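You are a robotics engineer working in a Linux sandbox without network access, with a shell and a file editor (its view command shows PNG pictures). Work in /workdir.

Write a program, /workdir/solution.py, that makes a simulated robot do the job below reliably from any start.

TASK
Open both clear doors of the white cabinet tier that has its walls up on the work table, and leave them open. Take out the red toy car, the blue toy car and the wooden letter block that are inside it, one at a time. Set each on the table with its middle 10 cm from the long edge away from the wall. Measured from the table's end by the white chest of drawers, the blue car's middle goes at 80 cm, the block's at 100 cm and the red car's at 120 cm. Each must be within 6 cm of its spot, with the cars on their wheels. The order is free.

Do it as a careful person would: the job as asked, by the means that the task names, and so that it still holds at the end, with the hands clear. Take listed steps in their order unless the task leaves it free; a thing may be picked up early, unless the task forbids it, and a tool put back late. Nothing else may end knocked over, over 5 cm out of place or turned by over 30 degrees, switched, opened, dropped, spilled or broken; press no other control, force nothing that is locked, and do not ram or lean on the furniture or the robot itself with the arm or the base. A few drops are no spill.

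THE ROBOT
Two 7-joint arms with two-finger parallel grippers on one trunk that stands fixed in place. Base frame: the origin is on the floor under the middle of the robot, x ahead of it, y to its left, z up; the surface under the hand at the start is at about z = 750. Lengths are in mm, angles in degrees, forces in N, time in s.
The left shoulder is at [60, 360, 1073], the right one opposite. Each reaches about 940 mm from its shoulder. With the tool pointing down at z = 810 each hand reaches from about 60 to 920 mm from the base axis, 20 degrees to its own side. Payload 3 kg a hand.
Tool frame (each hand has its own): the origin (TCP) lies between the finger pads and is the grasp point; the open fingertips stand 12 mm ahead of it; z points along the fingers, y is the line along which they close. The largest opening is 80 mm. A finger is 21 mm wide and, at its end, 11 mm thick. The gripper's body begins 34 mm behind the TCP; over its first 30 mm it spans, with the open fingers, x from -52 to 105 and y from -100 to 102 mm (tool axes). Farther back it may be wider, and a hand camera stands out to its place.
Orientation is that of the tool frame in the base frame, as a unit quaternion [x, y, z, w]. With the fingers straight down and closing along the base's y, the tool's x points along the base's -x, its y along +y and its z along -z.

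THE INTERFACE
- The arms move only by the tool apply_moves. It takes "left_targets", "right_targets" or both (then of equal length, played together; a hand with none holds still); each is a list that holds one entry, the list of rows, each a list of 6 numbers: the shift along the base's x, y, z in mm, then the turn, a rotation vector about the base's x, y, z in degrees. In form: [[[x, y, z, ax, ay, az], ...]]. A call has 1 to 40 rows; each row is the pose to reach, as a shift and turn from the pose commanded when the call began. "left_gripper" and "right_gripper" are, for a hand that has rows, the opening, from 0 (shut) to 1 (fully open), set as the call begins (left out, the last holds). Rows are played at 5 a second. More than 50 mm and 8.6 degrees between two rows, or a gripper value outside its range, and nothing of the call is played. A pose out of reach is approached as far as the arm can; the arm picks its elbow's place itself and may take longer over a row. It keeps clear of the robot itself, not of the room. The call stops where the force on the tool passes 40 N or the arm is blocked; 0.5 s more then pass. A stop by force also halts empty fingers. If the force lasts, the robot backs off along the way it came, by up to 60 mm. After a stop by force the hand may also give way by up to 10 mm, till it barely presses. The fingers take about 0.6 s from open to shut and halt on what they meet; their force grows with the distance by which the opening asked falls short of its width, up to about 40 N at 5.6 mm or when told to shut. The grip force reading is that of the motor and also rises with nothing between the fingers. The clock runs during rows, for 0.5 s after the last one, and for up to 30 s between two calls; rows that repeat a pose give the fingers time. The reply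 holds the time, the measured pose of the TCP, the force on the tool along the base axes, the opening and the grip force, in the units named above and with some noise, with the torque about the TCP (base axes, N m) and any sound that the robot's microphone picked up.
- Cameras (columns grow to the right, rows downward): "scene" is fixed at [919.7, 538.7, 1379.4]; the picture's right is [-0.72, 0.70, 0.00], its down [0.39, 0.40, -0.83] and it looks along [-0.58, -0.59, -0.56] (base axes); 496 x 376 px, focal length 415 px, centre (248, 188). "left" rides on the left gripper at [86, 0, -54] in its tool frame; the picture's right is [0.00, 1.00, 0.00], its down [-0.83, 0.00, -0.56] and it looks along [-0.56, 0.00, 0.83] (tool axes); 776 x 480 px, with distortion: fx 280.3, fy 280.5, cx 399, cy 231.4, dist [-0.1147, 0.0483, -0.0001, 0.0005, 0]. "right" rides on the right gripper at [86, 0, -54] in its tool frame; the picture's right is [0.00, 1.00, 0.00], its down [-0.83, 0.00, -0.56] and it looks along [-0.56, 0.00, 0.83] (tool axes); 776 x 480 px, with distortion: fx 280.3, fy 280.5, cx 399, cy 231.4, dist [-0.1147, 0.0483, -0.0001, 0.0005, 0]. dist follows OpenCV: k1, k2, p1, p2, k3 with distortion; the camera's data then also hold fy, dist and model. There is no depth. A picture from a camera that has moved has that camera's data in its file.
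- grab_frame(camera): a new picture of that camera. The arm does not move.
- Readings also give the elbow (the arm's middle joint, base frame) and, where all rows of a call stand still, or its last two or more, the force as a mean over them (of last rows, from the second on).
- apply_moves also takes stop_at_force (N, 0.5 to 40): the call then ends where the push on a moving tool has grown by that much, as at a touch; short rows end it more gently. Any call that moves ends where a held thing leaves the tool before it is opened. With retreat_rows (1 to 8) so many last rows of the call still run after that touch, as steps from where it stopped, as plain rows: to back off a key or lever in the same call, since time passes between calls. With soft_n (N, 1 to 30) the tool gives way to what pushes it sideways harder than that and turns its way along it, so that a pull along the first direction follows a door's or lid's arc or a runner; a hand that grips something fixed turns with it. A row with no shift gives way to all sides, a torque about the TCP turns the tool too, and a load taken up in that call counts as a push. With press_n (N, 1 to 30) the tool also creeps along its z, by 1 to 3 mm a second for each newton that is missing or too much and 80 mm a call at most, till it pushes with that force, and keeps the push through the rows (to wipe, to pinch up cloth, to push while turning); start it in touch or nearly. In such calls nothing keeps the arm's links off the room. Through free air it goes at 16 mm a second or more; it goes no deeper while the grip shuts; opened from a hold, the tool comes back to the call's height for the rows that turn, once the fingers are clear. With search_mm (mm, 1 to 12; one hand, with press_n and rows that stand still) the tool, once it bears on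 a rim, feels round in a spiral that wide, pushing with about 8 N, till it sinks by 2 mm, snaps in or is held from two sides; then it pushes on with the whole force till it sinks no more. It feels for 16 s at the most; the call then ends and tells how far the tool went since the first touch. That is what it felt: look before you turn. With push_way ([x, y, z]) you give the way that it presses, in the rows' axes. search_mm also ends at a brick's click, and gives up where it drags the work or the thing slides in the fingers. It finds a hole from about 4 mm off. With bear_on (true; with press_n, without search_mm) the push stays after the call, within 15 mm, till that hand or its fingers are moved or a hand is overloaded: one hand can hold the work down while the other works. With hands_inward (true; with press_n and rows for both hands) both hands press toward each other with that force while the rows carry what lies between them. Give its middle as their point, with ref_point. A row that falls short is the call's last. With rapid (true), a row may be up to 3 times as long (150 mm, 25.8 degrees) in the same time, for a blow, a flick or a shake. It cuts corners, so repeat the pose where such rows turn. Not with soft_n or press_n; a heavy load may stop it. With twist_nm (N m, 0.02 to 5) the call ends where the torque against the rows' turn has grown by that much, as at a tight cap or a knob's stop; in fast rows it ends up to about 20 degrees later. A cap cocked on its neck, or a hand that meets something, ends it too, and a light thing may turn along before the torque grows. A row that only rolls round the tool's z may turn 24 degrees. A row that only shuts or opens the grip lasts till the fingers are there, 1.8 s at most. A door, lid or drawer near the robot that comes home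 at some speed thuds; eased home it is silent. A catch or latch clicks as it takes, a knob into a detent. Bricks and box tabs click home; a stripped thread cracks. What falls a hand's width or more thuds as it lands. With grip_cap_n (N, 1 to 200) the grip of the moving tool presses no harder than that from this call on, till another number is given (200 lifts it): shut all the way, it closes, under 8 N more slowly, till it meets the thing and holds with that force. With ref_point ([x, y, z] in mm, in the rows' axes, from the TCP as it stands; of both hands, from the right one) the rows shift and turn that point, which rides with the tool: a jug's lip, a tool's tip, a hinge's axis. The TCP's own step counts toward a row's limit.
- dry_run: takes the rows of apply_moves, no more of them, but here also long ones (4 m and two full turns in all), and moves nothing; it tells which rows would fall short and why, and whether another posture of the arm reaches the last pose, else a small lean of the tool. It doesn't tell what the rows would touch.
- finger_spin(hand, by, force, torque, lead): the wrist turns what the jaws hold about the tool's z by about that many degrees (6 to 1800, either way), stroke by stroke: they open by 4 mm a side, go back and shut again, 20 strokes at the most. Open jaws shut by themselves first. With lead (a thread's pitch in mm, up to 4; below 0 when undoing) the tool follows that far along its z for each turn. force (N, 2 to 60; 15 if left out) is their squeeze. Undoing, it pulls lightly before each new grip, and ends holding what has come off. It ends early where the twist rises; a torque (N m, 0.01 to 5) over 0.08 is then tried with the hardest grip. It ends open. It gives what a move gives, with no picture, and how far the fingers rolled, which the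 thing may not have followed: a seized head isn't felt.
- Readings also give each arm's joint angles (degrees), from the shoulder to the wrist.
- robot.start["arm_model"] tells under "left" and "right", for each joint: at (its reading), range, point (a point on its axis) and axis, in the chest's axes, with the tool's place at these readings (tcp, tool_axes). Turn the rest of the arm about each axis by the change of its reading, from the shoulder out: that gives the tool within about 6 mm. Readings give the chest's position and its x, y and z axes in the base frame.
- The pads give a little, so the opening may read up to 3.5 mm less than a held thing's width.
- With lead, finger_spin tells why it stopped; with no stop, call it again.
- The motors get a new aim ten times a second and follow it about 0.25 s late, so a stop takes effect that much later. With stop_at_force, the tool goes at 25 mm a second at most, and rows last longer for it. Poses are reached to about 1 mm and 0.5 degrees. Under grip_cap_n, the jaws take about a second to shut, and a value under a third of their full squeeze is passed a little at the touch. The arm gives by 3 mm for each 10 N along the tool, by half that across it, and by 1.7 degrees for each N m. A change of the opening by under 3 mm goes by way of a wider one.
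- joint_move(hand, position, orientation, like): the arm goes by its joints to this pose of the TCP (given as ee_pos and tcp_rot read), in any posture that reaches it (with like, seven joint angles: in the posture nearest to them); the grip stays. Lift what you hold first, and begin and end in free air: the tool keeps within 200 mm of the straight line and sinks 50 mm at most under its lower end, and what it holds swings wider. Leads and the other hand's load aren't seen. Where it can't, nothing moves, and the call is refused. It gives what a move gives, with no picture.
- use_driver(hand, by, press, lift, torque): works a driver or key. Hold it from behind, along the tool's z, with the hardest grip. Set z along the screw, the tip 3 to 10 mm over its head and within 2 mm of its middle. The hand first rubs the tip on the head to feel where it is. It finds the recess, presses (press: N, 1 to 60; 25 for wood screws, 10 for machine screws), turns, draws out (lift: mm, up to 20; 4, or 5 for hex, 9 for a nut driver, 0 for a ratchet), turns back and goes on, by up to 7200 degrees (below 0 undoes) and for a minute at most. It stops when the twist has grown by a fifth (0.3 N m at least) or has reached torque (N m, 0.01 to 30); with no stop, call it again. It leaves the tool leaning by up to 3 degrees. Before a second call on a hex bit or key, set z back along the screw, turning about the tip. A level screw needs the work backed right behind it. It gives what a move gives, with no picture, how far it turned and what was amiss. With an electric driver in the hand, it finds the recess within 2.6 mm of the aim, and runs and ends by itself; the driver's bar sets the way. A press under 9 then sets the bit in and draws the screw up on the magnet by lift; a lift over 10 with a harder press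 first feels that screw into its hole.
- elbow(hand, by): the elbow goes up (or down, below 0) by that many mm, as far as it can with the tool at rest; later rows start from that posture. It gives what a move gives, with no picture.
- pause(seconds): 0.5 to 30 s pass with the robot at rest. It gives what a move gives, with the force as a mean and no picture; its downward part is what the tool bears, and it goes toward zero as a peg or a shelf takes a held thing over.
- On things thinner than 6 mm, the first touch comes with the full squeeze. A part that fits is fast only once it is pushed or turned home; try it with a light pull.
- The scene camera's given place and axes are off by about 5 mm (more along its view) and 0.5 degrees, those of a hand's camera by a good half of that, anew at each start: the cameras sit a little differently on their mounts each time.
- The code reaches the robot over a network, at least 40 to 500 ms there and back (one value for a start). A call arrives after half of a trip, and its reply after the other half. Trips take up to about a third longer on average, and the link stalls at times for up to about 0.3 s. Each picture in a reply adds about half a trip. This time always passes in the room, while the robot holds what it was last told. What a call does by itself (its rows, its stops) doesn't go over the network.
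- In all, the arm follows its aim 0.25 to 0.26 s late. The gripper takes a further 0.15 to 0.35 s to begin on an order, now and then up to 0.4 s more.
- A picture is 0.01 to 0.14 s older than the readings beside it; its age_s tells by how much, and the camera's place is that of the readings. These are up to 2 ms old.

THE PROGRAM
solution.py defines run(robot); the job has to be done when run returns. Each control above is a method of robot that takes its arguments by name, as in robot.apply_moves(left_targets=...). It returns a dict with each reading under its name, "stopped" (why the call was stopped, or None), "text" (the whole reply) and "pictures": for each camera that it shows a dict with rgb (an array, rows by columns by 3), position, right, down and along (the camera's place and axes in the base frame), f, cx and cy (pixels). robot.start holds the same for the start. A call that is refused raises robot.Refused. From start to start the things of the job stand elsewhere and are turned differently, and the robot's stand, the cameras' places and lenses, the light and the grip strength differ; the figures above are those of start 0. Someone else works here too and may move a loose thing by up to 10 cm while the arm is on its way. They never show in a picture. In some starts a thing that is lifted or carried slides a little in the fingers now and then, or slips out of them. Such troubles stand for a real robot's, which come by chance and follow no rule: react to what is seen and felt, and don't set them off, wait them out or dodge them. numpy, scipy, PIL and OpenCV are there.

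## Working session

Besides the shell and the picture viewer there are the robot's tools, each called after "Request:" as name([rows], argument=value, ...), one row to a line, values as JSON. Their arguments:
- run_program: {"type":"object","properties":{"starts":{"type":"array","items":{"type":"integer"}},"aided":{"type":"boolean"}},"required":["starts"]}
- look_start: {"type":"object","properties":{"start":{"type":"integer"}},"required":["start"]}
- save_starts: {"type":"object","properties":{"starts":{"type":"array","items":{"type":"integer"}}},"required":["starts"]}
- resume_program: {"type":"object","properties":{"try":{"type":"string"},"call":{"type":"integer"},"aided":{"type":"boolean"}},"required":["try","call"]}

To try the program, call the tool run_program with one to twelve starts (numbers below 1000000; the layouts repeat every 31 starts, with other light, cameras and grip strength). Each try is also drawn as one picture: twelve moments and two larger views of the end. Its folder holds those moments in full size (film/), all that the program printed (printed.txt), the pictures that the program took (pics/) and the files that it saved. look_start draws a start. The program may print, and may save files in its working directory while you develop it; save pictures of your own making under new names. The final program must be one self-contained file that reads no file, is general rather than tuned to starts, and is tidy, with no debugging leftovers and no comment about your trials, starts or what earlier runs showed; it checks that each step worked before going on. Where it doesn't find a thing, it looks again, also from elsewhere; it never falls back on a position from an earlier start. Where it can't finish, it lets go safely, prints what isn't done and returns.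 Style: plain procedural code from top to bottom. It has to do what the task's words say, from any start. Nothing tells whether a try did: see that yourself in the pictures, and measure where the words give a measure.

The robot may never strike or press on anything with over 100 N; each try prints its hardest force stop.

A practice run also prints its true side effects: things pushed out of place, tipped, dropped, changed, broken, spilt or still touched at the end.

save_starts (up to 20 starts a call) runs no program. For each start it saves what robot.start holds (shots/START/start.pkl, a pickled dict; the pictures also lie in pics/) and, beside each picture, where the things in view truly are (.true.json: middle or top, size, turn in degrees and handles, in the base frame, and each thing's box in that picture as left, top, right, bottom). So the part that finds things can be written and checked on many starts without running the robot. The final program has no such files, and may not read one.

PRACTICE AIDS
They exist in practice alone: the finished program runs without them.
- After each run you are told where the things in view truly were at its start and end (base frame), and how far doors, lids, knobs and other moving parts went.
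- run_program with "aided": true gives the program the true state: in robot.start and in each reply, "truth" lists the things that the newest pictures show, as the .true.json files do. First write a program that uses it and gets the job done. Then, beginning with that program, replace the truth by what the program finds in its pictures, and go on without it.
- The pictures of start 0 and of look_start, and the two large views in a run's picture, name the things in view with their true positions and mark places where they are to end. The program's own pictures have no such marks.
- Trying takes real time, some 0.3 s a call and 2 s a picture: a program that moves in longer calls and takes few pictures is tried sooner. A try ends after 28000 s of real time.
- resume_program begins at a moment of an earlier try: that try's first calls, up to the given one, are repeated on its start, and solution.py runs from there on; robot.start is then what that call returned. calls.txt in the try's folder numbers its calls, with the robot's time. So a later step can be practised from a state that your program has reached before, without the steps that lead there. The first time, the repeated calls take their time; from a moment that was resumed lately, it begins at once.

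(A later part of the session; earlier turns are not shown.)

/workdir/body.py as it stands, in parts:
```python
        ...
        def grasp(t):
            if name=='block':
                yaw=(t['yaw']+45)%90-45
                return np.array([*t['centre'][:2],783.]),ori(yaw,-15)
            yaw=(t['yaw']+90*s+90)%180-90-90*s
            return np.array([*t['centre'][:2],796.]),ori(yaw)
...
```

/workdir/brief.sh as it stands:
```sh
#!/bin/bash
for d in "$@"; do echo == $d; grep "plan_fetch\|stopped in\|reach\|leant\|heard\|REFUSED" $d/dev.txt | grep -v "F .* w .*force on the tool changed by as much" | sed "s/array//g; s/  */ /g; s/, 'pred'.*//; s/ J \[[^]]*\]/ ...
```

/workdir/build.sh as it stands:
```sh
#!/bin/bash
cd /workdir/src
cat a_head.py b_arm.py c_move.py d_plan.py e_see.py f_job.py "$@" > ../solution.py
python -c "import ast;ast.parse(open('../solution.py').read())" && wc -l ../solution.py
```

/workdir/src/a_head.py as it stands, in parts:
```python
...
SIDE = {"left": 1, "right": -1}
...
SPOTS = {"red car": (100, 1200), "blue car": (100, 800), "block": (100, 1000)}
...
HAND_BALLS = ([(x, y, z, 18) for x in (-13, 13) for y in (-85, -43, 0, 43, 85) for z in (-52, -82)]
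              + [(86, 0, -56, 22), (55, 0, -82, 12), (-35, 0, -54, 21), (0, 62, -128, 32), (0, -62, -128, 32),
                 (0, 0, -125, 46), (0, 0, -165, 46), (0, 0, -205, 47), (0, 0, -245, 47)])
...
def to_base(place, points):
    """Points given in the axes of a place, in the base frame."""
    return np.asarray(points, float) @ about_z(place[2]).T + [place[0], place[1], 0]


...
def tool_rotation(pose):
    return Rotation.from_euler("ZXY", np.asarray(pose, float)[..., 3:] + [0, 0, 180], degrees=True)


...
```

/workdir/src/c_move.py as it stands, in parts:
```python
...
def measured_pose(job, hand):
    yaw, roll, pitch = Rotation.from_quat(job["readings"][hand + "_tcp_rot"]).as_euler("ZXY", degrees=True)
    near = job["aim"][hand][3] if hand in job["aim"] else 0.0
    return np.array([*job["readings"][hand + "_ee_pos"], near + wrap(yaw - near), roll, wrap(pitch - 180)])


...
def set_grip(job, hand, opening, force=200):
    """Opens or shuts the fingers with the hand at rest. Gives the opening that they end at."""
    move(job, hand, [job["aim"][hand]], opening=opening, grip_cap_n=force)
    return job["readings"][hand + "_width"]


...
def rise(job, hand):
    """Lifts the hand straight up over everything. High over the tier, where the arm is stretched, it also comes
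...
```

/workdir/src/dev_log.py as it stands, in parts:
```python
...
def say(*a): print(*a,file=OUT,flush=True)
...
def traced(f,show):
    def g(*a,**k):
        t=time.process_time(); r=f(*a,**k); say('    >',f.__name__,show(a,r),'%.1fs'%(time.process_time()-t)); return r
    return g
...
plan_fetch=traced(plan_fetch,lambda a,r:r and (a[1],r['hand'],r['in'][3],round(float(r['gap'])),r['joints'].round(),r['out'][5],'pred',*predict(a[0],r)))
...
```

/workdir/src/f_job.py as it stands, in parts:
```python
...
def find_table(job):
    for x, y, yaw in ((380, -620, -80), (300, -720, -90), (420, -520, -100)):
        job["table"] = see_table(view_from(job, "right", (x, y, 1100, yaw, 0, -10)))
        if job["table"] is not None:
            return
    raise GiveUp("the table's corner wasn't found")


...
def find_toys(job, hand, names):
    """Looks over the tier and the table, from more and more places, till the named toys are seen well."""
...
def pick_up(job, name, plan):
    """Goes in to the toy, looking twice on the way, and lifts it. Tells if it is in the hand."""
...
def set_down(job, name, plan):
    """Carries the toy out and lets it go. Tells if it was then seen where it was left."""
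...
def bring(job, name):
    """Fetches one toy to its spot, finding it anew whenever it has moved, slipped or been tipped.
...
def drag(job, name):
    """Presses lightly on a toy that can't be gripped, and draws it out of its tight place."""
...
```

```bash
cd /workdir && cat > src/dev_drag.py <<'EOF'

plan_drag=traced(plan_drag,lambda a,r:r and ('plan_fetch DRAG',a[1],r[0],r[2][3],r[2][4]))
_rp=release_poses
TODO={}
def release_poses(job,name,grasp):
    if not TODO.get(name): yield from _rp(job,name,grasp); return
    balls=np.array(HAND_BALLS,float)
    for across in (-100,100):
        for yaw in (-90,90,0,180):
            for roll in (60,-60):
                rel=np.array([*to_base(job['tier'],(-200,across,750)),yaw,roll,0])
                rel[2]+=max(35,7-np.min(tool_rotation(rel).apply(balls[:,:3])[:,2]-balls[:,3]))
                yield rel,0.02*abs(yaw-grasp[3])
def _run(robot):
    job = {"robot": robot, "readings": dict(robot.start), "arms": robot.start["arm_model"], "aim": {}, "table": None, "tier": None, "toys": {}, "open": [], "holding": None,"tried":{'left':[],'right':[]}}
    for hand in SIDE: job["aim"][hand] = measured_pose(job, hand)
    find_table(job); find_toys(job,'left',SPOTS)
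    drag(job,'block'); find_toys(job,'left',SPOTS)
    bring(job,'block')
    drag(job,'red car'); find_toys(job,'left',SPOTS)
    drag(job,'block'); find_toys(job,'left',SPOTS)
    bring(job,'block')
    name='red car'
    bring(job,name)
    drag(job,'red car'); find_toys(job,'left',SPOTS)
    TODO[name]=1; plan=plan_fetch(job,name); TODO[name]=0
    if plan and pick_up(job,name,plan): set_down(job,name,plan)
    job['holding']=None; rise(job,plan['hand']); set_grip(job,plan['hand'],80); say('*** TIPPED'); find_toys(job,plan['hand'],[name])
    drag(job,'red car'); find_toys(job,'left',SPOTS)
    bring(job,name)
EOF
./build.sh dev_log.py dev_drag.py; sed -n 45,49p runs/021_start63/calls.txt
```

```text
1020 ../solution.py
45 99.0 s apply_moves
46 100.2 s apply_moves
47 101.3 s apply_moves
48 103.7 s joint_move
49 103.8 s grab_frame
```

Request:
resume_program(try="021_start63", call=47, aided=true)

```text
start 63: the program ran to its end; ended at 561 s after 156 calls; force stops 0; side effects: none; picture: runs/024_start63/film.png
truly, at the start (base frame, mm): base tier left door middle [558.0, 109.0, 871.0], turned to 0.0 degrees (shut 0.0, open 150.0); base tier right door middle [558.0, -109.0, 871.0], turned to 0.0 degrees (shut 0.0, open 150.0); toy car middle [739.0, 110.0, 794.0], turned -90.0 degrees; work table front strip top [305.0, 0.0, 750.0], turned -90.0 degrees; toy car middle [739.0, -110.0, 794.0], turned -90.0 degrees; letter block middle [709.0, 0.0, 781.0], turned -90.0 degrees; base tier front snap bead middle [560.0, 0.0, 967.0], slid to 0.0 (shut 0.0, open 4.0); base tier left snap bead middle [759.0, 233.0, 967.0], slid to 0.0 (shut 0.0, open 4.0); base tier door frame middle [558.0, 0.0, 846.0], turned to 90.0 degrees (shut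 0.0, open 90.0); base tier left side panel middle [759.0, 235.0, 872.0], turned to 90.0 degrees (shut 0.0, open 90.0); base tier right snap bead middle [759.0, -234.0, 967.0], slid to 0.0 (shut 0.0, open 4.0); base tier right side panel middle [759.0, -235.0, 872.0], turned to 90.0 degrees (shut 0.0, open 90.0); next tier right door middle [586.0, 461.0, 768.0], turned to -0.0 degrees (shut 0.0, open 150.0); next tier right side panel middle [684.0, 428.0, 779.0], turned to -0.0 degrees (shut 0.0, open 90.0); next tier door frame middle [561.0, 570.0, 768.0], turned to -0.0 degrees (shut 0.0, open 90.0); next tier back snap bead middle [686.0, 570.0, 766.0], slid to 0.0 (shut 0.0, open 4.0)
truly, at the end (base frame, mm): base tier left door middle [478.0, 285.0, 871.0], turned to 133.8 degrees (shut 0.0, open 150.0); base tier right door middle [478.0, -285.0, 871.0], turned to 134.0 degrees (shut 0.0, open 150.0); toy car middle [279.0, 212.0, 781.0], turned 90.0 degrees; work table front strip top [305.0, 0.0, 750.0], turned -90.0 degrees; toy car middle [734.0, -110.0, 794.0], turned -90.0 degrees; letter block middle [295.0, 7.0, 768.0], turned 0.0 degrees; base tier front snap bead middle [555.0, 0.0, 967.0], slid to 0.0 (shut 0.0, open 4.0); next tier door frame middle [561.0, 570.0, 768.0], turned to -0.0 degrees (shut 0.0, open 90.0); next tier left door middle [586.0, 679.0, 768.0], turned to -0.0 degrees (shut 0.0, open 150.0); base tier door frame middle [553.0, 0.0, 846.0], turned to 90.0 degrees (shut 0.0, open 90.0); next tier right door middle [586.0, 461.0, 768.0], turned to -0.0 degrees (shut 0.0, open 150.0); rolled socks middle [519.0, 902.0, 776.0]; next tier left side panel middle [684.0, 712.0, 779.0], turned to -0.0 degrees (shut 0.0, open 90.0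)
truly, parts that move: base tier left door turns from 0 (shut) to 150 (open) degrees: 0 at the start, 0 to 133.8 on the way, 133.8 at the end; base tier right door turns from 0 (shut) to 150 (open) degrees: 0 at the start, 0 to 134.3 on the way, 134 at the end; base tier front snap bead slides from 0 (shut) to 4 (open) mm: 0 at the start, 0 to 0 on the way, 0 at the end; base tier left snap bead slides from 0 (shut) to 4 (open) mm: 0 at the start, 0 to 0 on the way, 0 at the end; base tier door frame turns from 0 (shut) to 90 (open) degrees: 90 at the start, 90 to 90 on the way, 90 at the end; base tier left side panel turns from 0 (shut) to 90 (open) degrees: 90 at the start, 90 to 90 on the way, 90 at the end; base tier right snap bead slides from 0 (shut) to 4 (open) mm: 0 at the start, 0 to 0 on the way, 0 at the end; base tier right side panel turns from 0 (shut) to 90 (open) degrees: 90 at the start, 90 to 90 on the way, 90 at the end
```

```bash
cd /workdir; cat lg.sh; grep -v "see_\| j [lr] " runs/024_start63/dev.txt | sed 's/array//g; s/  */ /g; s/ J \[[^]]*\]//' | cut -c1-175 | head -120
```

```text
#!/bin/bash
awk -v n=${2:-1} -v m=${3:-999} '/plan_fetch/{c++} c>=n&&c<=m' runs/$1/dev.txt | sed 's/array//g; s/  */ /g; s/stopped in row \([0-9]*\).*force on the tool changed.*/STOP\1/; s/stops so far: [0-9]*, the hardest at [0-9]* N//; s/hand out of reach, approached as far as the arm can/OOR/' | grep -v "see_tier\|see_car None" | cut -c1-${W:-215}
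3 PIC 0 [('toy', 734, 110, 794, -90.0, 0), ('toy', 734, -110, 794, -90.0, 0), ('let', 704, 0, 781, -90.0, 0)] [] [133.8, 134.0]
6 PIC 1 [('toy', 734, 110, 794, -90.0, 0), ('toy', 734, -110, 794, -90.0, 0), ('let', 704, 0, 781, -90.0, 0)] [[553.0, 0.0]] [133.8, 134.0]
8 PIC 2 [('toy', 734, 110, 794, -90.0, 0), ('toy', 734, -110, 794, -90.0, 0), ('let', 704, 0, 781, -90.0, 0)] [[553.0, 0.0]] [133.8, 134.0]
10 PIC 3 [('toy', 734, 110, 794, -90.0, 0), ('toy', 734, -110, 794, -90.0, 0), ('let', 704, 0, 781, -90.0, 0)] [[553.0, 0.0]] [133.8, 134.0]
 > plan_drag ('plan_fetch DRAG', 'block', 'left', ([703.9, -1.7, 811. , 32.6, -3.9, 3.3]), ([772.6, 6.4, 811. , 32.6, -3.9, 3.3])) 8.7s
12 133.6 a l [ 703 4 1023] F [ 0 -1 0] w 0.0
13 140.2 a l [704 4 876] F [ 1 0 -1] w 0.0
14 143.8 a l [704 -2 812] F [0 0 0] w 0.0 stopped in row 3 (left hand): the force on the tool changed by as much as was asked; the commanded pose now lies on the row's line
15 147.1 a l [773 7 812] F [-1 0 3] w 0.0
16 148.5 a l [772 13 876] F [ 0 -1 0] w 0.0
17 150.3 a l [ 704 4 1024] F [ 0 -1 0] w 0.0
18 151.2 a l [ 698 6 1075] F [0 0 0] w 0.0
19 152.6 a l [ 698 6 1075] F [0 0 0] w 79.8
21 PIC 4 [('toy', 734, 110, 794, -90.0, 0), ('toy', 734, -110, 794, -90.0, 0), ('let', 769, 8, 781, -91.0, 0)] [[553.0, 0.0]] [133.8, 134.0]
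23 PIC 5 [('toy', 734, 110, 794, -90.0, 0), ('toy', 734, -110, 794, -90.0, 0), ('let', 769, 8, 781, -91.0, 0)] [[553.0, 0.0]] [133.8, 134.0]
 > plan_fetch ('block', 'right', ([767.5, 6.2, 790.6, -83.9, 12.7, 3.4]), 2, ([ 76., 19., -47., 102., 15., 59., 108.]), ([279.8, 8.7, 777.6, 0.2, 0. , 3.4]), 'pred', ([ 48., 6
26 194.8 a r [ 712 0 1024] F [ 0 1 -1] w 67.8
27 PIC 6 [('toy', 734, 110, 794, -90.0, 0), ('toy', 734, -110, 794, -90.0, 0), ('let', 769, 8, 781, -91.0, 0)] [[553.0, 0.0]] [133.8, 134.0]
28 203.5 a r [758 2 854] F [ 0 0 -1] w 67.8
29 PIC 7 [('toy', 734, 110, 794, -90.0, 0), ('toy', 734, -110, 794, -90.0, 0), ('let', 769, 8, 781, -91.0, 0)] [[553.0, 0.0]] [133.8, 134.0]
30 207.1 a r [771 9 791] F [-1 0 0] w 67.8
31 209.0 a r [771 9 791] F [ 0 0 -1] w 35.5
32 210.4 a r [758 3 854] F [ 0 0 -1] w 35.5
33 212.9 a r [ 710 1 1026] F [0 0 0] w 35.5
34 217.4 a r [280 8 868] F [ 0 -1 0] w 35.5
35 223.1 a r [280 9 775] F [0 0 1] w 35.5 stopped in row 25 (right hand): the force on the tool changed by as much as was asked; the commanded pose now lies on the row's li
36 224.4 a r [280 9 775] F [-1 -1 0] w 79.7
37 226.2 a r [285 8 840] F [-1 0 1] w 79.7
38 PIC 8 [('toy', 734, 110, 794, -90.0, 0), ('toy', 734, -110, 794, -90.0, 0), ('let', 278, 9, 768, 0.0, 0)] [[553.0, 0.0]] [133.8, 134.0]
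39 228.8 a r [ 284 10 1075] F [0 0 0] w 79.7
 > plan_drag ('plan_fetch DRAG', 'red car', 'left', ([731.5, 107.1, 837. , 25.1, 3.3, -1.7]), ([715.5, 20.5, 837. , 25.1, 3.3, -1.7])) 10.2s
42 247.4 a l [ 710 104 1024] F [ 0 1 -1] w 0.3
43 253.0 a l [730 105 903] F [1 1 0] w 0.3
44 256.6 a l [731 108 838] F [0 0 0] w 0.3 stopped in row 3 (left hand): the force on the tool changed by as much as was asked; the commanded pose now lies on the row's line
45 260.7 a l [715 21 838] F [0 1 2] w 0.3
46 262.1 a l [714 16 900] F [ 0 -1 0] w 0.3
47 263.9 a l [ 711 103 1023] F [0 0 0] w 0.3
48 264.8 a l [ 700 102 1071] F [1 1 0] w 0.3
49 266.2 a l [ 700 103 1072] F [1 0 1] w 79.4
51 PIC 9 [('toy', 718, 25, 794, -90.0, 0), ('toy', 734, -110, 794, -90.0, 0), ('let', 278, 9, 768, 0.0, 0)] [[553.0, 0.0]] [133.8, 134.0]
53 PIC 10 [('toy', 718, 25, 794, -90.0, 0), ('toy', 734, -110, 794, -90.0, 0), ('let', 278, 9, 768, 0.0, 0)] [[553.0, 0.0]] [133.8, 134.0]
55 PIC 11 [('toy', 718, 25, 794, -90.0, 0), ('toy', 734, -110, 794, -90.0, 0), ('let', 278, 9, 768, 0.0, 0)] [[553.0, 0.0]] [133.8, 134.0]
 > plan_drag ('plan_fetch DRAG', 'block', 'left', ([ 277.2, 4.4, 797.8, -193.8, -7.8, -5.4]), ([ 366.9, -2. , 797.8, -193.8, -7.8, -5.4])) 12.1s
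57 295.4 a l [ 281 -5 1025] F [0 0 0] w 0.0
58 302.5 a l [280 -7 862] F [-1 1 0] w 0.0
59 306.0 a l [277 5 800] F [0 0 0] w 0.0 stopped in row 3 (left hand): the force on the tool changed by as much as was asked; the commanded pose now lies on the row's line
60 310.2 a l [367 -1 792] F [0 0 0] w 0.0
61 311.7 a l [370 -13 862] F [0 0 0] w 0.0
62 313.7 a l [ 281 -6 1024] F [ 0 0 -1] w 0.0
63 314.6 a l [ 281 -7 1075] F [-1 1 0] w 0.0
64 316.0 a l [ 281 -7 1075] F [0 1 0] w 79.5
66 PIC 12 [('toy', 718, 25, 794, -90.0, 0), ('toy', 734, -110, 794, -90.0, 0), ('let', 295, 7, 768, 0.0, 0)] [[553.0, 0.0]] [133.8, 134.0]
68 PIC 13 [('toy', 718, 25, 794, -90.0, 0), ('toy', 734, -110, 794, -90.0, 0), ('let', 295, 7, 768, 0.0, 0)] [[553.0, 0.0]] [133.8, 134.0]
70 PIC 14 [('toy', 718, 25, 794, -90.0, 0), ('toy', 734, -110, 794, -90.0, 0), ('let', 295, 7, 768, 0.0, 0)] [[553.0, 0.0]] [133.8, 134.0]
 > plan_fetch ('red car', 'left', ([715.9, 22.7, 804.2, -89.8, 0. , -30. ]), 20, ([ 20., 7., 4., 113., 35., 52., -86.]), ([ 279.1, 208.7, 791.2, -224.8, 0. , -30. ]), 'pred', 
72 342.4 a l [ 713 54 1025] F [0 1 0] w 69.5
73 PIC 15 [('toy', 718, 25, 794, -90.0, 0), ('toy', 734, -110, 794, -90.0, 0), ('let', 295, 7, 768, 0.0, 0)] [[553.0, 0.0]] [133.8, 134.0]
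74 349.9 a l [716 58 862] F [ 0 -1 0] w 69.5
75 PIC 16 [('toy', 718, 25, 794, -90.0, 0), ('toy', 734, -110, 794, -90.0, 0), ('let', 295, 7, 768, 0.0, 0)] [[553.0, 0.0]] [133.8, 134.0]
76 353.9 a l [715 26 804] F [0 0 0] w 69.5
77 356.3 a l [715 26 804] F [-1 -1 0] w 37.7
78 357.7 a l [717 57 859] F [ 0 0 -1] w 37.7
79 359.5 a l [ 711 54 1025] F [ 0 0 -1] w 37.7
80 365.5 a l [280 209 826] F [ 0 0 -1] w 37.7
81 368.2 a l [278 208 792] F [1 0 1] w 37.7 stopped in row 11 (left hand): the force on the tool changed by as much as was asked; the commanded pose now lies on the row's lin
82 370.0 a l [278 208 792] F [-1 0 0] w 79.7
83 371.8 a l [302 186 848] F [0 0 1] w 79.7
84 PIC 17 [('toy', 278, 209, 781, 135.0, 0), ('toy', 734, -110, 794, -90.0, 0), ('let', 295, 7, 768, 0.0, 0)] [[553.0, 0.0]] [133.8, 134.0]
85 374.5 a l [ 300 186 1073] F [ 0 0 -1] w 79.7
 > plan_drag ('plan_fetch DRAG', 'red car', 'right', ([281.8, 208.1, 824. , 40. , 1. , 3.8]), ([319.3, 128.5, 824. , 40. , 1. , 3.8])) 7.7s
88 392.4 a r [ 286 210 1025] F [1 0 0] w 0.0
89 398.4 a r [285 208 888] F [ 0 -1 0] w 0.0
90 402.4 a r [282 208 804] F [ 0 -1 0] w 0.0
91 404.0 a r [286 209 889] F [0 0 0] w 0.0
92 405.5 a r [ 286 212 1025] F [0 0 0] w 0.0
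93 406.5 a r [ 287 210 1074] F [ 0 0 -1] w 0.0
94 407.9 a r [ 287 210 1074] F [0 0 0] w 79.9
97 PIC 18 [('toy', 300, 306, 781, 136.0, 0), ('toy', 734, -110, 794, -90.0, 0), ('let', 295, 7, 768, 0.0, 0)] [[553.0, 0.0]] [133.8, 134.0]
99 PIC 19 [('toy', 300, 306, 781, 136.0, 0), ('toy', 734, -110, 794, -90.0, 0), ('let', 295, 7, 768, 0.0, 0)] [[553.0, 0.0]] [133.8, 134.0]
101 PIC 20 [('toy', 300, 306, 781, 136.0, 0), ('toy', 734, -110, 794, -90.0, 0), ('let', 295, 7, 768, 0.0, 0)] [[553.0, 0.0]] [133.8, 134.0]
 > plan_fetch ('red car', 'right', ([297.7, 306.1, 783. , 137. , -10. , 0. ]), 20, ([ 37., 27., 43., 91., -26., 62., -51.]), ([351. , 97.6, 822.6, 90. , -60. , 0. ]), 'pred', 
104 432.1 a r [ 290 298 1025] F [0 0 0] w 70.0
105 PIC 21 [('toy', 300, 306, 781, 136.0, 0), ('toy', 734, -110, 794, -90.0, 0), ('let', 295, 7, 768, 0.0, 0)] [[553.0, 0.0]] [133.8, 134.0]
106 440.5 a r [294 295 849] F [0 0 0] w 70.0
107 PIC 22 [('toy', 300, 306, 781, 136.0, 0), ('toy', 734, -110, 794, -90.0, 0), ('let', 295, 7, 768, 0.0, 0)] [[553.0, 0.0]] [133.8, 134.0]
108 445.5 a r [300 302 783] F [0 0 0] w 70.0
109 447.2 a r [300 302 784] F [-1 0 2] w 37.9
110 448.6 a r [294 293 847] F [ 1 0 -1] w 37.9
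111 449.3 a r [290 298 847] F [ 1 0 -1] w 37.9
112 453.7 a r [350 98 858] F [ 0 1 -1] w 37.9
113 456.5 a r [351 98 820] F [ 1 0 -1] w 37.9 stopped in row 11 (right hand): the force on the tool changed by as much as was asked; the commanded pose now lies on the row's l
114 458.2 a r [351 98 820] F [-1 0 0] w 80.0
115 460.0 a r [286 97 824] F [0 0 0] w 80.0
116 PIC 23 [('toy', 373, 98, 781, 96.0, 0), ('toy', 734, -110, 794, -90.0, 0), ('let', 295, 7, 768, 0.0, 0)] [[553.0, 0.0]] [133.8, 134.0]
117 462.8 a r [ 287 96 1075] F [-1 0 0] w 80.0
118 463.6 a r [ 287 96 1074] F [ 0 -1 0] w 80.0
*** TIPPED
120 PIC 24 [('toy', 373, 98, 781, 96.0, 0), ('toy', 734, -110, 794, -90.0, 0), ('let', 295, 7, 768, 0.0, 0)] [[553.0, 0.0]] [133.8, 134.0]
122 PIC 25 [('toy', 373, 98, 781, 96.0, 0), ('toy', 734, -110, 794, -90.0, 0), ('let', 295, 7, 768, 0.0, 0)] [[553.0, 0.0]] [133.8, 134.0]
124 PIC 26 [('toy', 373, 98, 781, 96.0, 0), ('toy', 734, -110, 794, -90.0, 0), ('let', 295, 7, 768, 0.0, 0)] [[553.0, 0.0]] [133.8, 134.0]
 > plan_drag ('plan_fetch DRAG', 'red car', 'right', ([369.6, 99.9, 824. , 40. , 1. , 3.8]), ([378.8, 12.4, 824. , 40. , 1. , 3.8])) 7.7s
126 485.1 a r [ 374 102 1025] F [0 0 0] w 0.1
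127 491.2 a r [374 103 888] F [0 0 1] w 0.1
128 494.6 a r [372 100 825] F [0 0 1] w 0.1 stopped in row 3 (right hand): the force on the tool changed by as much as was asked; the commanded pose now lies on the row's lin
129 498.8 a r [380 12 825] F [-2 0 4] w 0.1
130 500.2 a r [382 14 888] F [ 1 -1 -1] w 0.1
131 502.0 a r [ 373 103 1025] F [ 0 -1 1] w 0.1
132 502.9 a r [ 373 103 1074] F [ 0 -1 1] w 0.1
133 504.5 a r [ 373 104 1074] F [0 0 0] w 79.8
136 PIC 27 [('toy', 382, 18, 781, 96.0, 0), ('toy', 734, -110, 794, -90.0, 0), ('let', 295, 7, 768, 0.0, 0)] [[553.0, 0.0]] [133.8, 134.0]
138 PIC 28 [('toy', 382, 18, 781, 96.0, 0), ('toy', 734, -110, 794, -90.0, 0), ('let', 295, 7, 768, 0.0, 0)] [[553.0, 0.0]] [133.8, 134.0]
140 PIC 29 [('toy', 382, 18, 781, 96.0, 0), ('toy', 734, -110, 794, -90.0, 0), ('let', 295, 7, 768, 0.0, 0)] [[553.0, 0.0]] [133.8, 134.0]
 > plan_fetch ('red car', 'right', ([380.3, 14.5, 784.4, 96. , 0. , 10. ]), 19, ([ 53., -4., -1., 121., -7., 70., -40.]), ([279.1, 208.7, 784.4, 90.2, 0. , 10. ]), 'pred', ([ 
143 531.1 a r [ 380 24 1024] F [0 0 0] w 69.8
144 PIC 30 [('toy', 382, 18, 781, 96.0, 0), ('toy', 734, -110, 794, -90.0, 0), ('let', 295, 7, 768, 0.0, 0)] [[553.0, 0.0]] [133.8, 134.0]
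145 539.7 a r [377 24 847] F [0 0 0] w 69.8
146 PIC 31 [('toy', 382, 18, 781, 96.0, 0), ('toy', 734, -110, 794, -90.0, 0), ('let', 295, 7, 768, 0.0, 0)] [[553.0, 0.0]] [133.8, 134.0]
147 544.6 a r [380 15 783] F [0 0 1] w 69.8
148 546.2 a r [380 15 783] F [0 0 0] w 37.8
149 547.6 a r [379 23 849] F [ 0 0 -1] w 37.8
```

```bash
cd /workdir && ./build.sh dev_log.py
```

```text
990 ../solution.py
```

Request:
run_program(starts=[77,101,102,103], aided=true)

```text
start 77: the program ran to its end; ended at 290 s after 105 calls; force stops 0; side effects: none; picture: runs/025_start77/film.png
truly, at the start (base frame, mm): base tier left door middle [561.0, 109.0, 871.0], turned to 0.0 degrees (shut 0.0, open 150.0); base tier right door middle [561.0, -109.0, 871.0], turned to 0.0 degrees (shut 0.0, open 150.0); toy car middle [742.0, 110.0, 794.0], turned -90.0 degrees; work table front strip top [305.0, 0.0, 750.0], turned -90.0 degrees; toy car middle [742.0, -110.0, 794.0], turned -90.0 degrees; letter block middle [712.0, 0.0, 781.0], turned -90.0 degrees; base tier right snap bead middle [762.0, -234.0, 967.0], slid to 0.0 (shut 0.0, open 4.0); base tier left snap bead middle [762.0, 233.0, 967.0], slid to 0.0 (shut 0.0, open 4.0); base tier right side panel middle [762.0, -235.0, 872.0], turned to 90.0 degrees (shut 0.0, open 90.0); base tier front snap bead middle [563.0, 0.0, 967.0], slid to 0.0 (shut 0.0, open 4.0); base tier left side panel middle [762.0, 235.0, 872.0], turned to 90.0 degrees (shut 0.0, open 90.0); base tier door frame middle [561.0, 0.0, 846.0], turned to 90.0 degrees (shut 0.0, open 90.0); next tier right side panel middle [687.0, 428.0, 779.0], turned to -0.0 degrees (shut 0.0, open 90.0); base tier middle [762.0, 0.0, 769.0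], turned -90.0 degrees; next tier right door middle [589.0, 461.0, 768.0], turned to -0.0 degrees (shut 0.0, open 150.0); base tier back snap bead middle [961.0, 0.0, 967.0], slid to 0.0 (shut 0.0, open 4.0)
truly, at the end (base frame, mm): base tier left door middle [480.0, 280.0, 871.0], turned to 133.3 degrees (shut 0.0, open 150.0); base tier right door middle [486.0, -290.0, 871.0], turned to 134.6 degrees (shut 0.0, open 150.0); toy car middle [277.0, 199.0, 781.0], turned -45.0 degrees; work table front strip top [305.0, 0.0, 750.0], turned -90.0 degrees; toy car middle [278.0, -201.0, 781.0], turned -135.0 degrees; letter block middle [272.0, -2.0, 768.0], turned -90.0 degrees; rubber mallet middle [515.0, -470.0, 779.0], turned -86.0 degrees; sponge middle [510.0, -720.0, 766.0]; next tier door frame middle [564.0, 570.0, 768.0], turned to -0.0 degrees (shut 0.0, open 90.0); next tier left door middle [589.0, 679.0, 768.0], turned to -0.0 degrees (shut 0.0, open 150.0); next tier right door middle [589.0, 461.0, 768.0], turned to -0.0 degrees (shut 0.0, open 150.0); rolled socks middle [519.0, 902.0, 776.0]; next tier left side panel middle [687.0, 712.0, 779.0], turned to -0.0 degrees (shut 0.0, open 90.0); spray bottle trigger middle [744.0, -909.0, 975.0], turned to -0.0 degrees (shut 0.0, open 20.0)
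truly, parts that move: base tier left door turns from 0 (shut) to 150 (open) degrees: 0 at the start, 0 to 133.4 on the way, 133.3 at the end; base tier right door turns from 0 (shut) to 150 (open) degrees: 0 at the start, 0 to 135.1 on the way, 134.6 at the end; base tier right snap bead slides from 0 (shut) to 4 (open) mm: 0 at the start, 0 to 0 on the way, 0 at the end; base tier left snap bead slides from 0 (shut) to 4 (open) mm: 0 at the start, 0 to 0 on the way, 0 at the end; base tier right side panel turns from 0 (shut) to 90 (open) degrees: 90 at the start, 90 to 90 on the way, 90 at the end; base tier front snap bead slides from 0 (shut) to 4 (open) mm: 0 at the start, 0 to 0 on the way, 0 at the end; base tier left side panel turns from 0 (shut) to 90 (open) degrees: 90 at the start, 90 to 90 on the way, 90 at the end; base tier door frame turns from 0 (shut) to 90 (open) degrees: 90 at the start, 89.8 to 90 on the way, 90 at the end
Done: both doors are open and the three toys are on their spots.

start 101: the program ran to its end; ended at 405 s after 164 calls; force stops 0; side effects: none; picture: runs/025_start101/film.png
truly, at the start (base frame, mm): base tier left door middle [584.0, 84.0, 871.0], turned to 0.0 degrees (shut 0.0, open 150.0); base tier right door middle [584.0, -134.0, 871.0], turned to 0.0 degrees (shut 0.0, open 150.0); toy car middle [765.0, 85.0, 794.0], turned -90.0 degrees; work table front strip top [305.0, 0.0, 750.0], turned -90.0 degrees; toy car middle [765.0, -135.0, 794.0], turned -90.0 degrees; letter block middle [735.0, -25.0, 781.0], turned -90.0 degrees; base tier front snap bead middle [586.0, -25.0, 967.0], slid to 0.0 (shut 0.0, open 4.0); base tier left side panel middle [785.0, 210.0, 872.0], turned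 to 90.0 degrees (shut 0.0, open 90.0); base tier right snap bead middle [785.0, -258.0, 967.0], slid to 0.0 (shut 0.0, open 4.0); base tier door frame middle [584.0, -25.0, 846.0], turned to 90.0 degrees (shut 0.0, open 90.0); base tier right side panel middle [785.0, -260.0, 872.0], turned to 90.0 degrees (shut 0.0, open 90.0); next tier right side panel middle [710.0, 403.0, 779.0], turned to -0.0 degrees (shut 0.0, open 90.0); next tier right door middle [612.0, 436.0, 768.0], turned to -0.0 degrees (shut 0.0, open 150.0); base tier middle [785.0, -25.0, 769.0], turned -90.0 degrees; next tier door frame middle [587.0, 545.0, 768.0], turned to -0.0 degrees (shut 0.0, open 90.0)
truly, at the end (base frame, mm): base tier left door middle [507.0, 260.0, 871.0], turned to 133.3 degrees (shut 0.0, open 150.0); base tier right door middle [508.0, -311.0, 871.0], turned to 134.6 degrees (shut 0.0, open 150.0); toy car middle [275.0, 210.0, 781.0], turned 135.0 degrees; work table front strip top [305.0, 0.0, 750.0], turned -90.0 degrees; toy car middle [278.0, -187.0, 781.0], turned 90.0 degrees; letter block middle [276.0, 14.0, 768.0], turned 1.0 degrees; rubber mallet middle [515.0, -470.0, 779.0], turned -86.0 degrees; sponge middle [510.0, -720.0, 766.0]; next tier left door middle [612.0, 654.0, 768.0], turned to -0.0 degrees (shut 0.0, open 150.0); next tier door frame middle [587.0, 545.0, 768.0], turned to -0.0 degrees (shut 0.0, open 90.0); rolled socks middle [519.0, 902.0, 776.0]; next tier left side panel middle [710.0, 687.0, 779.0], turned to -0.0 degrees (shut 0.0, open 90.0); next tier right door middle [612.0, 436.0, 768.0], turned to -0.0 degrees (shut 0.0, open 150.0)
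truly, parts that move: base tier left door turns from 0 (shut) to 150 (open) degrees: 0 at the start, 0 to 133.4 on the way, 133.3 at the end; base tier right door turns from 0 (shut) to 150 (open) degrees: 0 at the start, 0 to 134.6 on the way, 134.6 at the end; base tier front snap bead slides from 0 (shut) to 4 (open) mm: 0 at the start, 0 to 0 on the way, 0 at the end; base tier left side panel turns from 0 (shut) to 90 (open) degrees: 90 at the start, 90 to 90 on the way, 90 at the end; base tier right snap bead slides from 0 (shut) to 4 (open) mm: 0 at the start, 0 to 0 on the way, 0 at the end; base tier door frame turns from 0 (shut) to 90 (open) degrees: 90 at the start, 89.8 to 90 on the way, 90 at the end; base tier right side panel turns from 0 (shut) to 90 (open) degrees: 90 at the start, 90 to 90 on the way, 90 at the end; next tier right side panel turns from 0 (shut) to 90 (open) degrees: -0 at the start, -0 to -0 on the way, -0 at the end
Done: both doors are open and the three toys are on their spots.

start 102: the program ran to its end; ended at 383 s after 158 calls; force stops 0; side effects: none; picture: runs/025_start102/film.png
truly, at the start (base frame, mm): base tier left door middle [584.0, 83.0, 871.0], turned to 0.0 degrees (shut 0.0, open 150.0); base tier right door middle [584.0, -135.0, 871.0], turned to 0.0 degrees (shut 0.0, open 150.0); toy car middle [765.0, 84.0, 794.0], turned -90.0 degrees; work table front strip top [305.0, -50.0, 750.0], turned -90.0 degrees; toy car middle [765.0, -136.0, 794.0], turned -90.0 degrees; letter block middle [735.0, -26.0, 781.0], turned -90.0 degrees; base tier front snap bead middle [586.0, -26.0, 967.0], slid to 0.0 (shut 0.0, open 4.0); base tier door frame middle [584.0, -26.0, 846.0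], turned to 90.0 degrees (shut 0.0, open 90.0); base tier left side panel middle [785.0, 209.0, 872.0], turned to 90.0 degrees (shut 0.0, open 90.0); base tier right snap bead middle [785.0, -259.0, 967.0], slid to 0.0 (shut 0.0, open 4.0); next tier right door middle [612.0, 435.0, 768.0], turned to -0.0 degrees (shut 0.0, open 150.0); next tier right side panel middle [710.0, 402.0, 779.0], turned to -0.0 degrees (shut 0.0, open 90.0); base tier right side panel middle [785.0, -261.0, 872.0], turned to 90.0 degrees (shut 0.0, open 90.0); base tier middle [785.0, -26.0, 769.0], turned -90.0 degrees; next tier door frame middle [587.0, 544.0, 768.0], turned to -0.0 degrees (shut 0.0, open 90.0)
truly, at the end (base frame, mm): base tier left door middle [505.0, 258.0, 871.0], turned to 133.9 degrees (shut 0.0, open 150.0); base tier right door middle [509.0, -316.0, 871.0], turned to 136.7 degrees (shut 0.0, open 150.0); toy car middle [278.0, 152.0, 781.0], turned 90.0 degrees; work table front strip top [305.0, -50.0, 750.0], turned -90.0 degrees; toy car middle [276.0, -244.0, 781.0], turned 90.0 degrees; letter block middle [274.0, -48.0, 768.0], turned 0.0 degrees; rubber mallet middle [515.0, -520.0, 779.0], turned -86.0 degrees; sponge middle [510.0, -770.0, 766.0]; next tier left door middle [612.0, 653.0, 768.0], turned to -0.0 degrees (shut 0.0, open 150.0); next tier door frame middle [587.0, 544.0, 768.0], turned to -0.0 degrees (shut 0.0, open 90.0); rolled socks middle [519.0, 852.0, 776.0]; next tier left side panel middle [710.0, 686.0, 779.0], turned to -0.0 degrees (shut 0.0, open 90.0); next tier right door middle [612.0, 435.0, 768.0], turned to -0.0 degrees (shut 0.0, open 150.0)
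truly, parts that move: base tier left door turns from 0 (shut) to 150 (open) degrees: 0 at the start, 0 to 133.9 on the way, 133.9 at the end; base tier right door turns from 0 (shut) to 150 (open) degrees: 0 at the start, 0 to 136.9 on the way, 136.7 at the end; base tier front snap bead slides from 0 (shut) to 4 (open) mm: 0 at the start, 0 to 0 on the way, 0 at the end; base tier door frame turns from 0 (shut) to 90 (open) degrees: 90 at the start, 89.7 to 90 on the way, 90 at the end; base tier left side panel turns from 0 (shut) to 90 (open) degrees: 90 at the start, 90 to 90 on the way, 90 at the end; base tier right snap bead slides from 0 (shut) to 4 (open) mm: 0 at the start, 0 to 0 on the way, 0 at the end; next tier right door turns from 0 (shut) to 150 (open) degrees: -0 at the start, -0 to -0 on the way, -0 at the end; next tier right side panel turns from 0 (shut) to 90 (open) degrees: -0 at the start, -0 to -0 on the way, -0 at the end
Done: both doors are open and the three toys are on their spots.

start 103: the program ran to its end; ended at 383 s after 159 calls; force stops 0; side effects: none; picture: runs/025_start103/film.png
truly, at the start (base frame, mm): base tier left door middle [584.0, 76.0, 871.0], turned to 0.0 degrees (shut 0.0, open 150.0); base tier right door middle [584.0, -142.0, 871.0], turned to 0.0 degrees (shut 0.0, open 150.0); toy car middle [765.0, 77.0, 794.0], turned -90.0 degrees; work table front strip top [305.0, 0.0, 750.0], turned -90.0 degrees; toy car middle [765.0, -143.0, 794.0], turned -90.0 degrees; letter block middle [735.0, -33.0, 781.0], turned -90.0 degrees; base tier front snap bead middle [586.0, -33.0, 967.0], slid to 0.0 (shut 0.0, open 4.0); base tier door frame middle [584.0, -33.0, 846.0],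 turned to 90.0 degrees (shut 0.0, open 90.0); base tier right snap bead middle [785.0, -267.0, 967.0], slid to 0.0 (shut 0.0, open 4.0); base tier left snap bead middle [785.0, 200.0, 967.0], slid to 0.0 (shut 0.0, open 4.0); base tier right side panel middle [785.0, -268.0, 872.0], turned to 90.0 degrees (shut 0.0, open 90.0); base tier left side panel middle [785.0, 202.0, 872.0], turned to 90.0 degrees (shut 0.0, open 90.0); next tier right door middle [612.0, 428.0, 768.0], turned to -0.0 degrees (shut 0.0, open 150.0); next tier right side panel middle [710.0, 395.0, 779.0], turned to -0.0 degrees (shut 0.0, open 90.0); base tier middle [785.0, -33.0, 769.0], turned -90.0 degrees; rubber mallet middle [515.0, -470.0, 779.0], turned -86.0 degrees
truly, at the end (base frame, mm): base tier left door middle [507.0, 252.0, 871.0], turned to 133.1 degrees (shut 0.0, open 150.0); base tier right door middle [508.0, -318.0, 871.0], turned to 134.5 degrees (shut 0.0, open 150.0); toy car middle [290.0, 209.0, 781.0], turned -45.0 degrees; work table front strip top [305.0, 0.0, 750.0], turned -90.0 degrees; toy car middle [287.0, -195.0, 781.0], turned 90.0 degrees; letter block middle [288.0, 13.0, 768.0], turned 0.0 degrees; rubber mallet middle [515.0, -470.0, 779.0], turned -86.0 degrees; sponge middle [510.0, -720.0, 766.0]; next tier left door middle [612.0, 646.0, 768.0], turned to -0.0 degrees (shut 0.0, open 150.0); next tier door frame middle [587.0, 537.0, 768.0], turned to -0.0 degrees (shut 0.0, open 90.0); rolled socks middle [519.0, 902.0, 776.0]; next tier left side panel middle [710.0, 679.0, 779.0], turned to -0.0 degrees (shut 0.0, open 90.0)
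truly, parts that move: base tier left door turns from 0 (shut) to 150 (open) degrees: 0 at the start, 0 to 133.3 on the way, 133.1 at the end; base tier right door turns from 0 (shut) to 150 (open) degrees: 0 at the start, 0 to 134.6 on the way, 134.5 at the end; base tier front snap bead slides from 0 (shut) to 4 (open) mm: 0 at the start, 0 to 0 on the way, 0 at the end; base tier door frame turns from 0 (shut) to 90 (open) degrees: 90 at the start, 90 to 90 on the way, 90 at the end; base tier right snap bead slides from 0 (shut) to 4 (open) mm: 0 at the start, 0 to 0 on the way, 0 at the end; base tier left snap bead slides from 0 (shut) to 4 (open) mm: 0 at the start, 0 to 0 on the way, 0 at the end; base tier right side panel turns from 0 (shut) to 90 (open) degrees: 90 at the start, 90 to 90 on the way, 90 at the end; base tier left side panel turns from 0 (shut) to 90 (open) degrees: 90 at the start, 90 to 90 on the way, 90 at the end
Done: both doors are open and the three toys are on their spots.
```

```bash
cd /workdir; W=150 ./brief.sh runs/025_*
```

```text
== runs/025_start101
 > plan_fetch ('red car', 'right', ([761.6, 81.5, 804.2, -90.8, 0. , 30. ]) gap 28 -> ([275.8, 209.6, 791.2, 0.2, 0. , 30. ])
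 > plan_fetch ('red car', 'left', ([814.8, 97.1, 800.3, 87.6, -10. , 10. ]) gap 31 -> ([ 408.3, -124.4, 787.3, -89.8, 0. , 10. ])
72 170.4 a l [ 610 86 1077] F [0 1 1] w 0.2 heard: thud stopped in row 7 (left hand): the held thing left the tool
 > plan_fetch ('red car', 'left', ([704.9, 41.8, 804.2, 52. , 0. , 30. ]) gap 17 -> ([275.8, 209.6, 791.2, -44.8, 0. , 30. ])
 > plan_fetch ('blue car', 'right', ([ 761.2, -136.3, 796. , -89.8, 0. , 0. ]) gap 31 -> ([414.4, 76.8, 783. , 90.2, 0. , 0. ])
 > plan_fetch ('blue car', 'left', ([416.1, 82.4, 784.4, -90.1, 0. , 10. ]) gap 56 -> ([ 277.3, -190.4, 784.4, -89.8, 0. , 10. ])
 > plan_fetch ('block', 'right', ([735.8, -36.2, 791.1, -82.5, -10. , 20. ]) gap 51 -> ([276.6, 9.6, 778.1, 0.2, 0. , 20. ])
== runs/025_start102
 > plan_fetch ('red car', 'right', ([762.4, 82.4, 804.2, -89.9, 0. , 30. ]) gap 30 -> ([277.7, 152. , 791.2, 89.7, 0. , 30. ])
 > plan_fetch ('blue car', 'right', ([ 762. , -139.3, 797.4, -90. , 0. , 10. ]) gap 25 -> ([412.5, -25.1, 784.4, 89.7, 0. , 10. ])
 > plan_fetch ('blue car', 'left', ([417.6, -25.9, 783. , -89.9, 0. , 0. ]) gap 58 -> ([ 275.8, -248. , 783. , -90.3, 0. , 0. ])
 > plan_fetch ('block', 'right', ([733.8, -28.5, 791.1, 90. , 10. , -20. ]) gap 40 -> ([276.7, -48. , 778.1, 179.7, 0. , -20. ])
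== runs/025_start103
 > plan_fetch ('red car', 'right', ([756.5, 74.4, 804.2, -90.3, 0. , 30. ]) gap 29 -> ([288.4, 210.4, 791.2, -45.2, 0. , 30. ])
 > plan_fetch ('blue car', 'right', ([ 755.8, -145.4, 797.4, -89.5, 0. , 10. ]) gap 29 -> ([406.3, -33.4, 784.4, 89.8, 0. , 10. ])
 > plan_fetch ('blue car', 'left', ([405.8, -31.3, 783. , -90.5, 0. , 0. ]) gap 63 -> ([ 287.1, -189.6, 783. , -90.2, 0. , 0. ])
 > plan_fetch ('block', 'right', ([727.5, -35.6, 791.1, 90. , 10. , -20. ]) gap 41 -> ([287.7, 10.4, 778.1, 179.8, 0. , -20. ])
106 258.9 a r [742 -57 853] F [0 1 0] w 0.1 stopped in row 4 (right hand): the held thing left the tool
 > plan_fetch ('block', 'right', ([723.2, -58.6, 789.4, 7.5, 10. , 10. ]) gap 36 -> ([287.7, 10.4, 776.4, 89.8, 0. , 10. ])
== runs/025_start77
 > plan_fetch ('red car', 'right', ([733.2, 105.8, 804.2, -89.4, 0. , 30. ]) gap 28 -> ([276.8, 198.7, 791.2, -44.9, 0. , 30. ])
 > plan_fetch ('blue car', 'left', ([ 734.9, -112.6, 804.2, 90.6, 0. , 30. ]) gap 29 -> ([ 277.3, -201.3, 791.2, 45.1, 0. , 30. ])
 > plan_fetch ('block', 'right', ([705.6, -2.8, 789.4, 0. , 10. , 10. ]) gap 46 -> ([277. , -1.3, 776.4, 0.1, 0. , 10. ])
```

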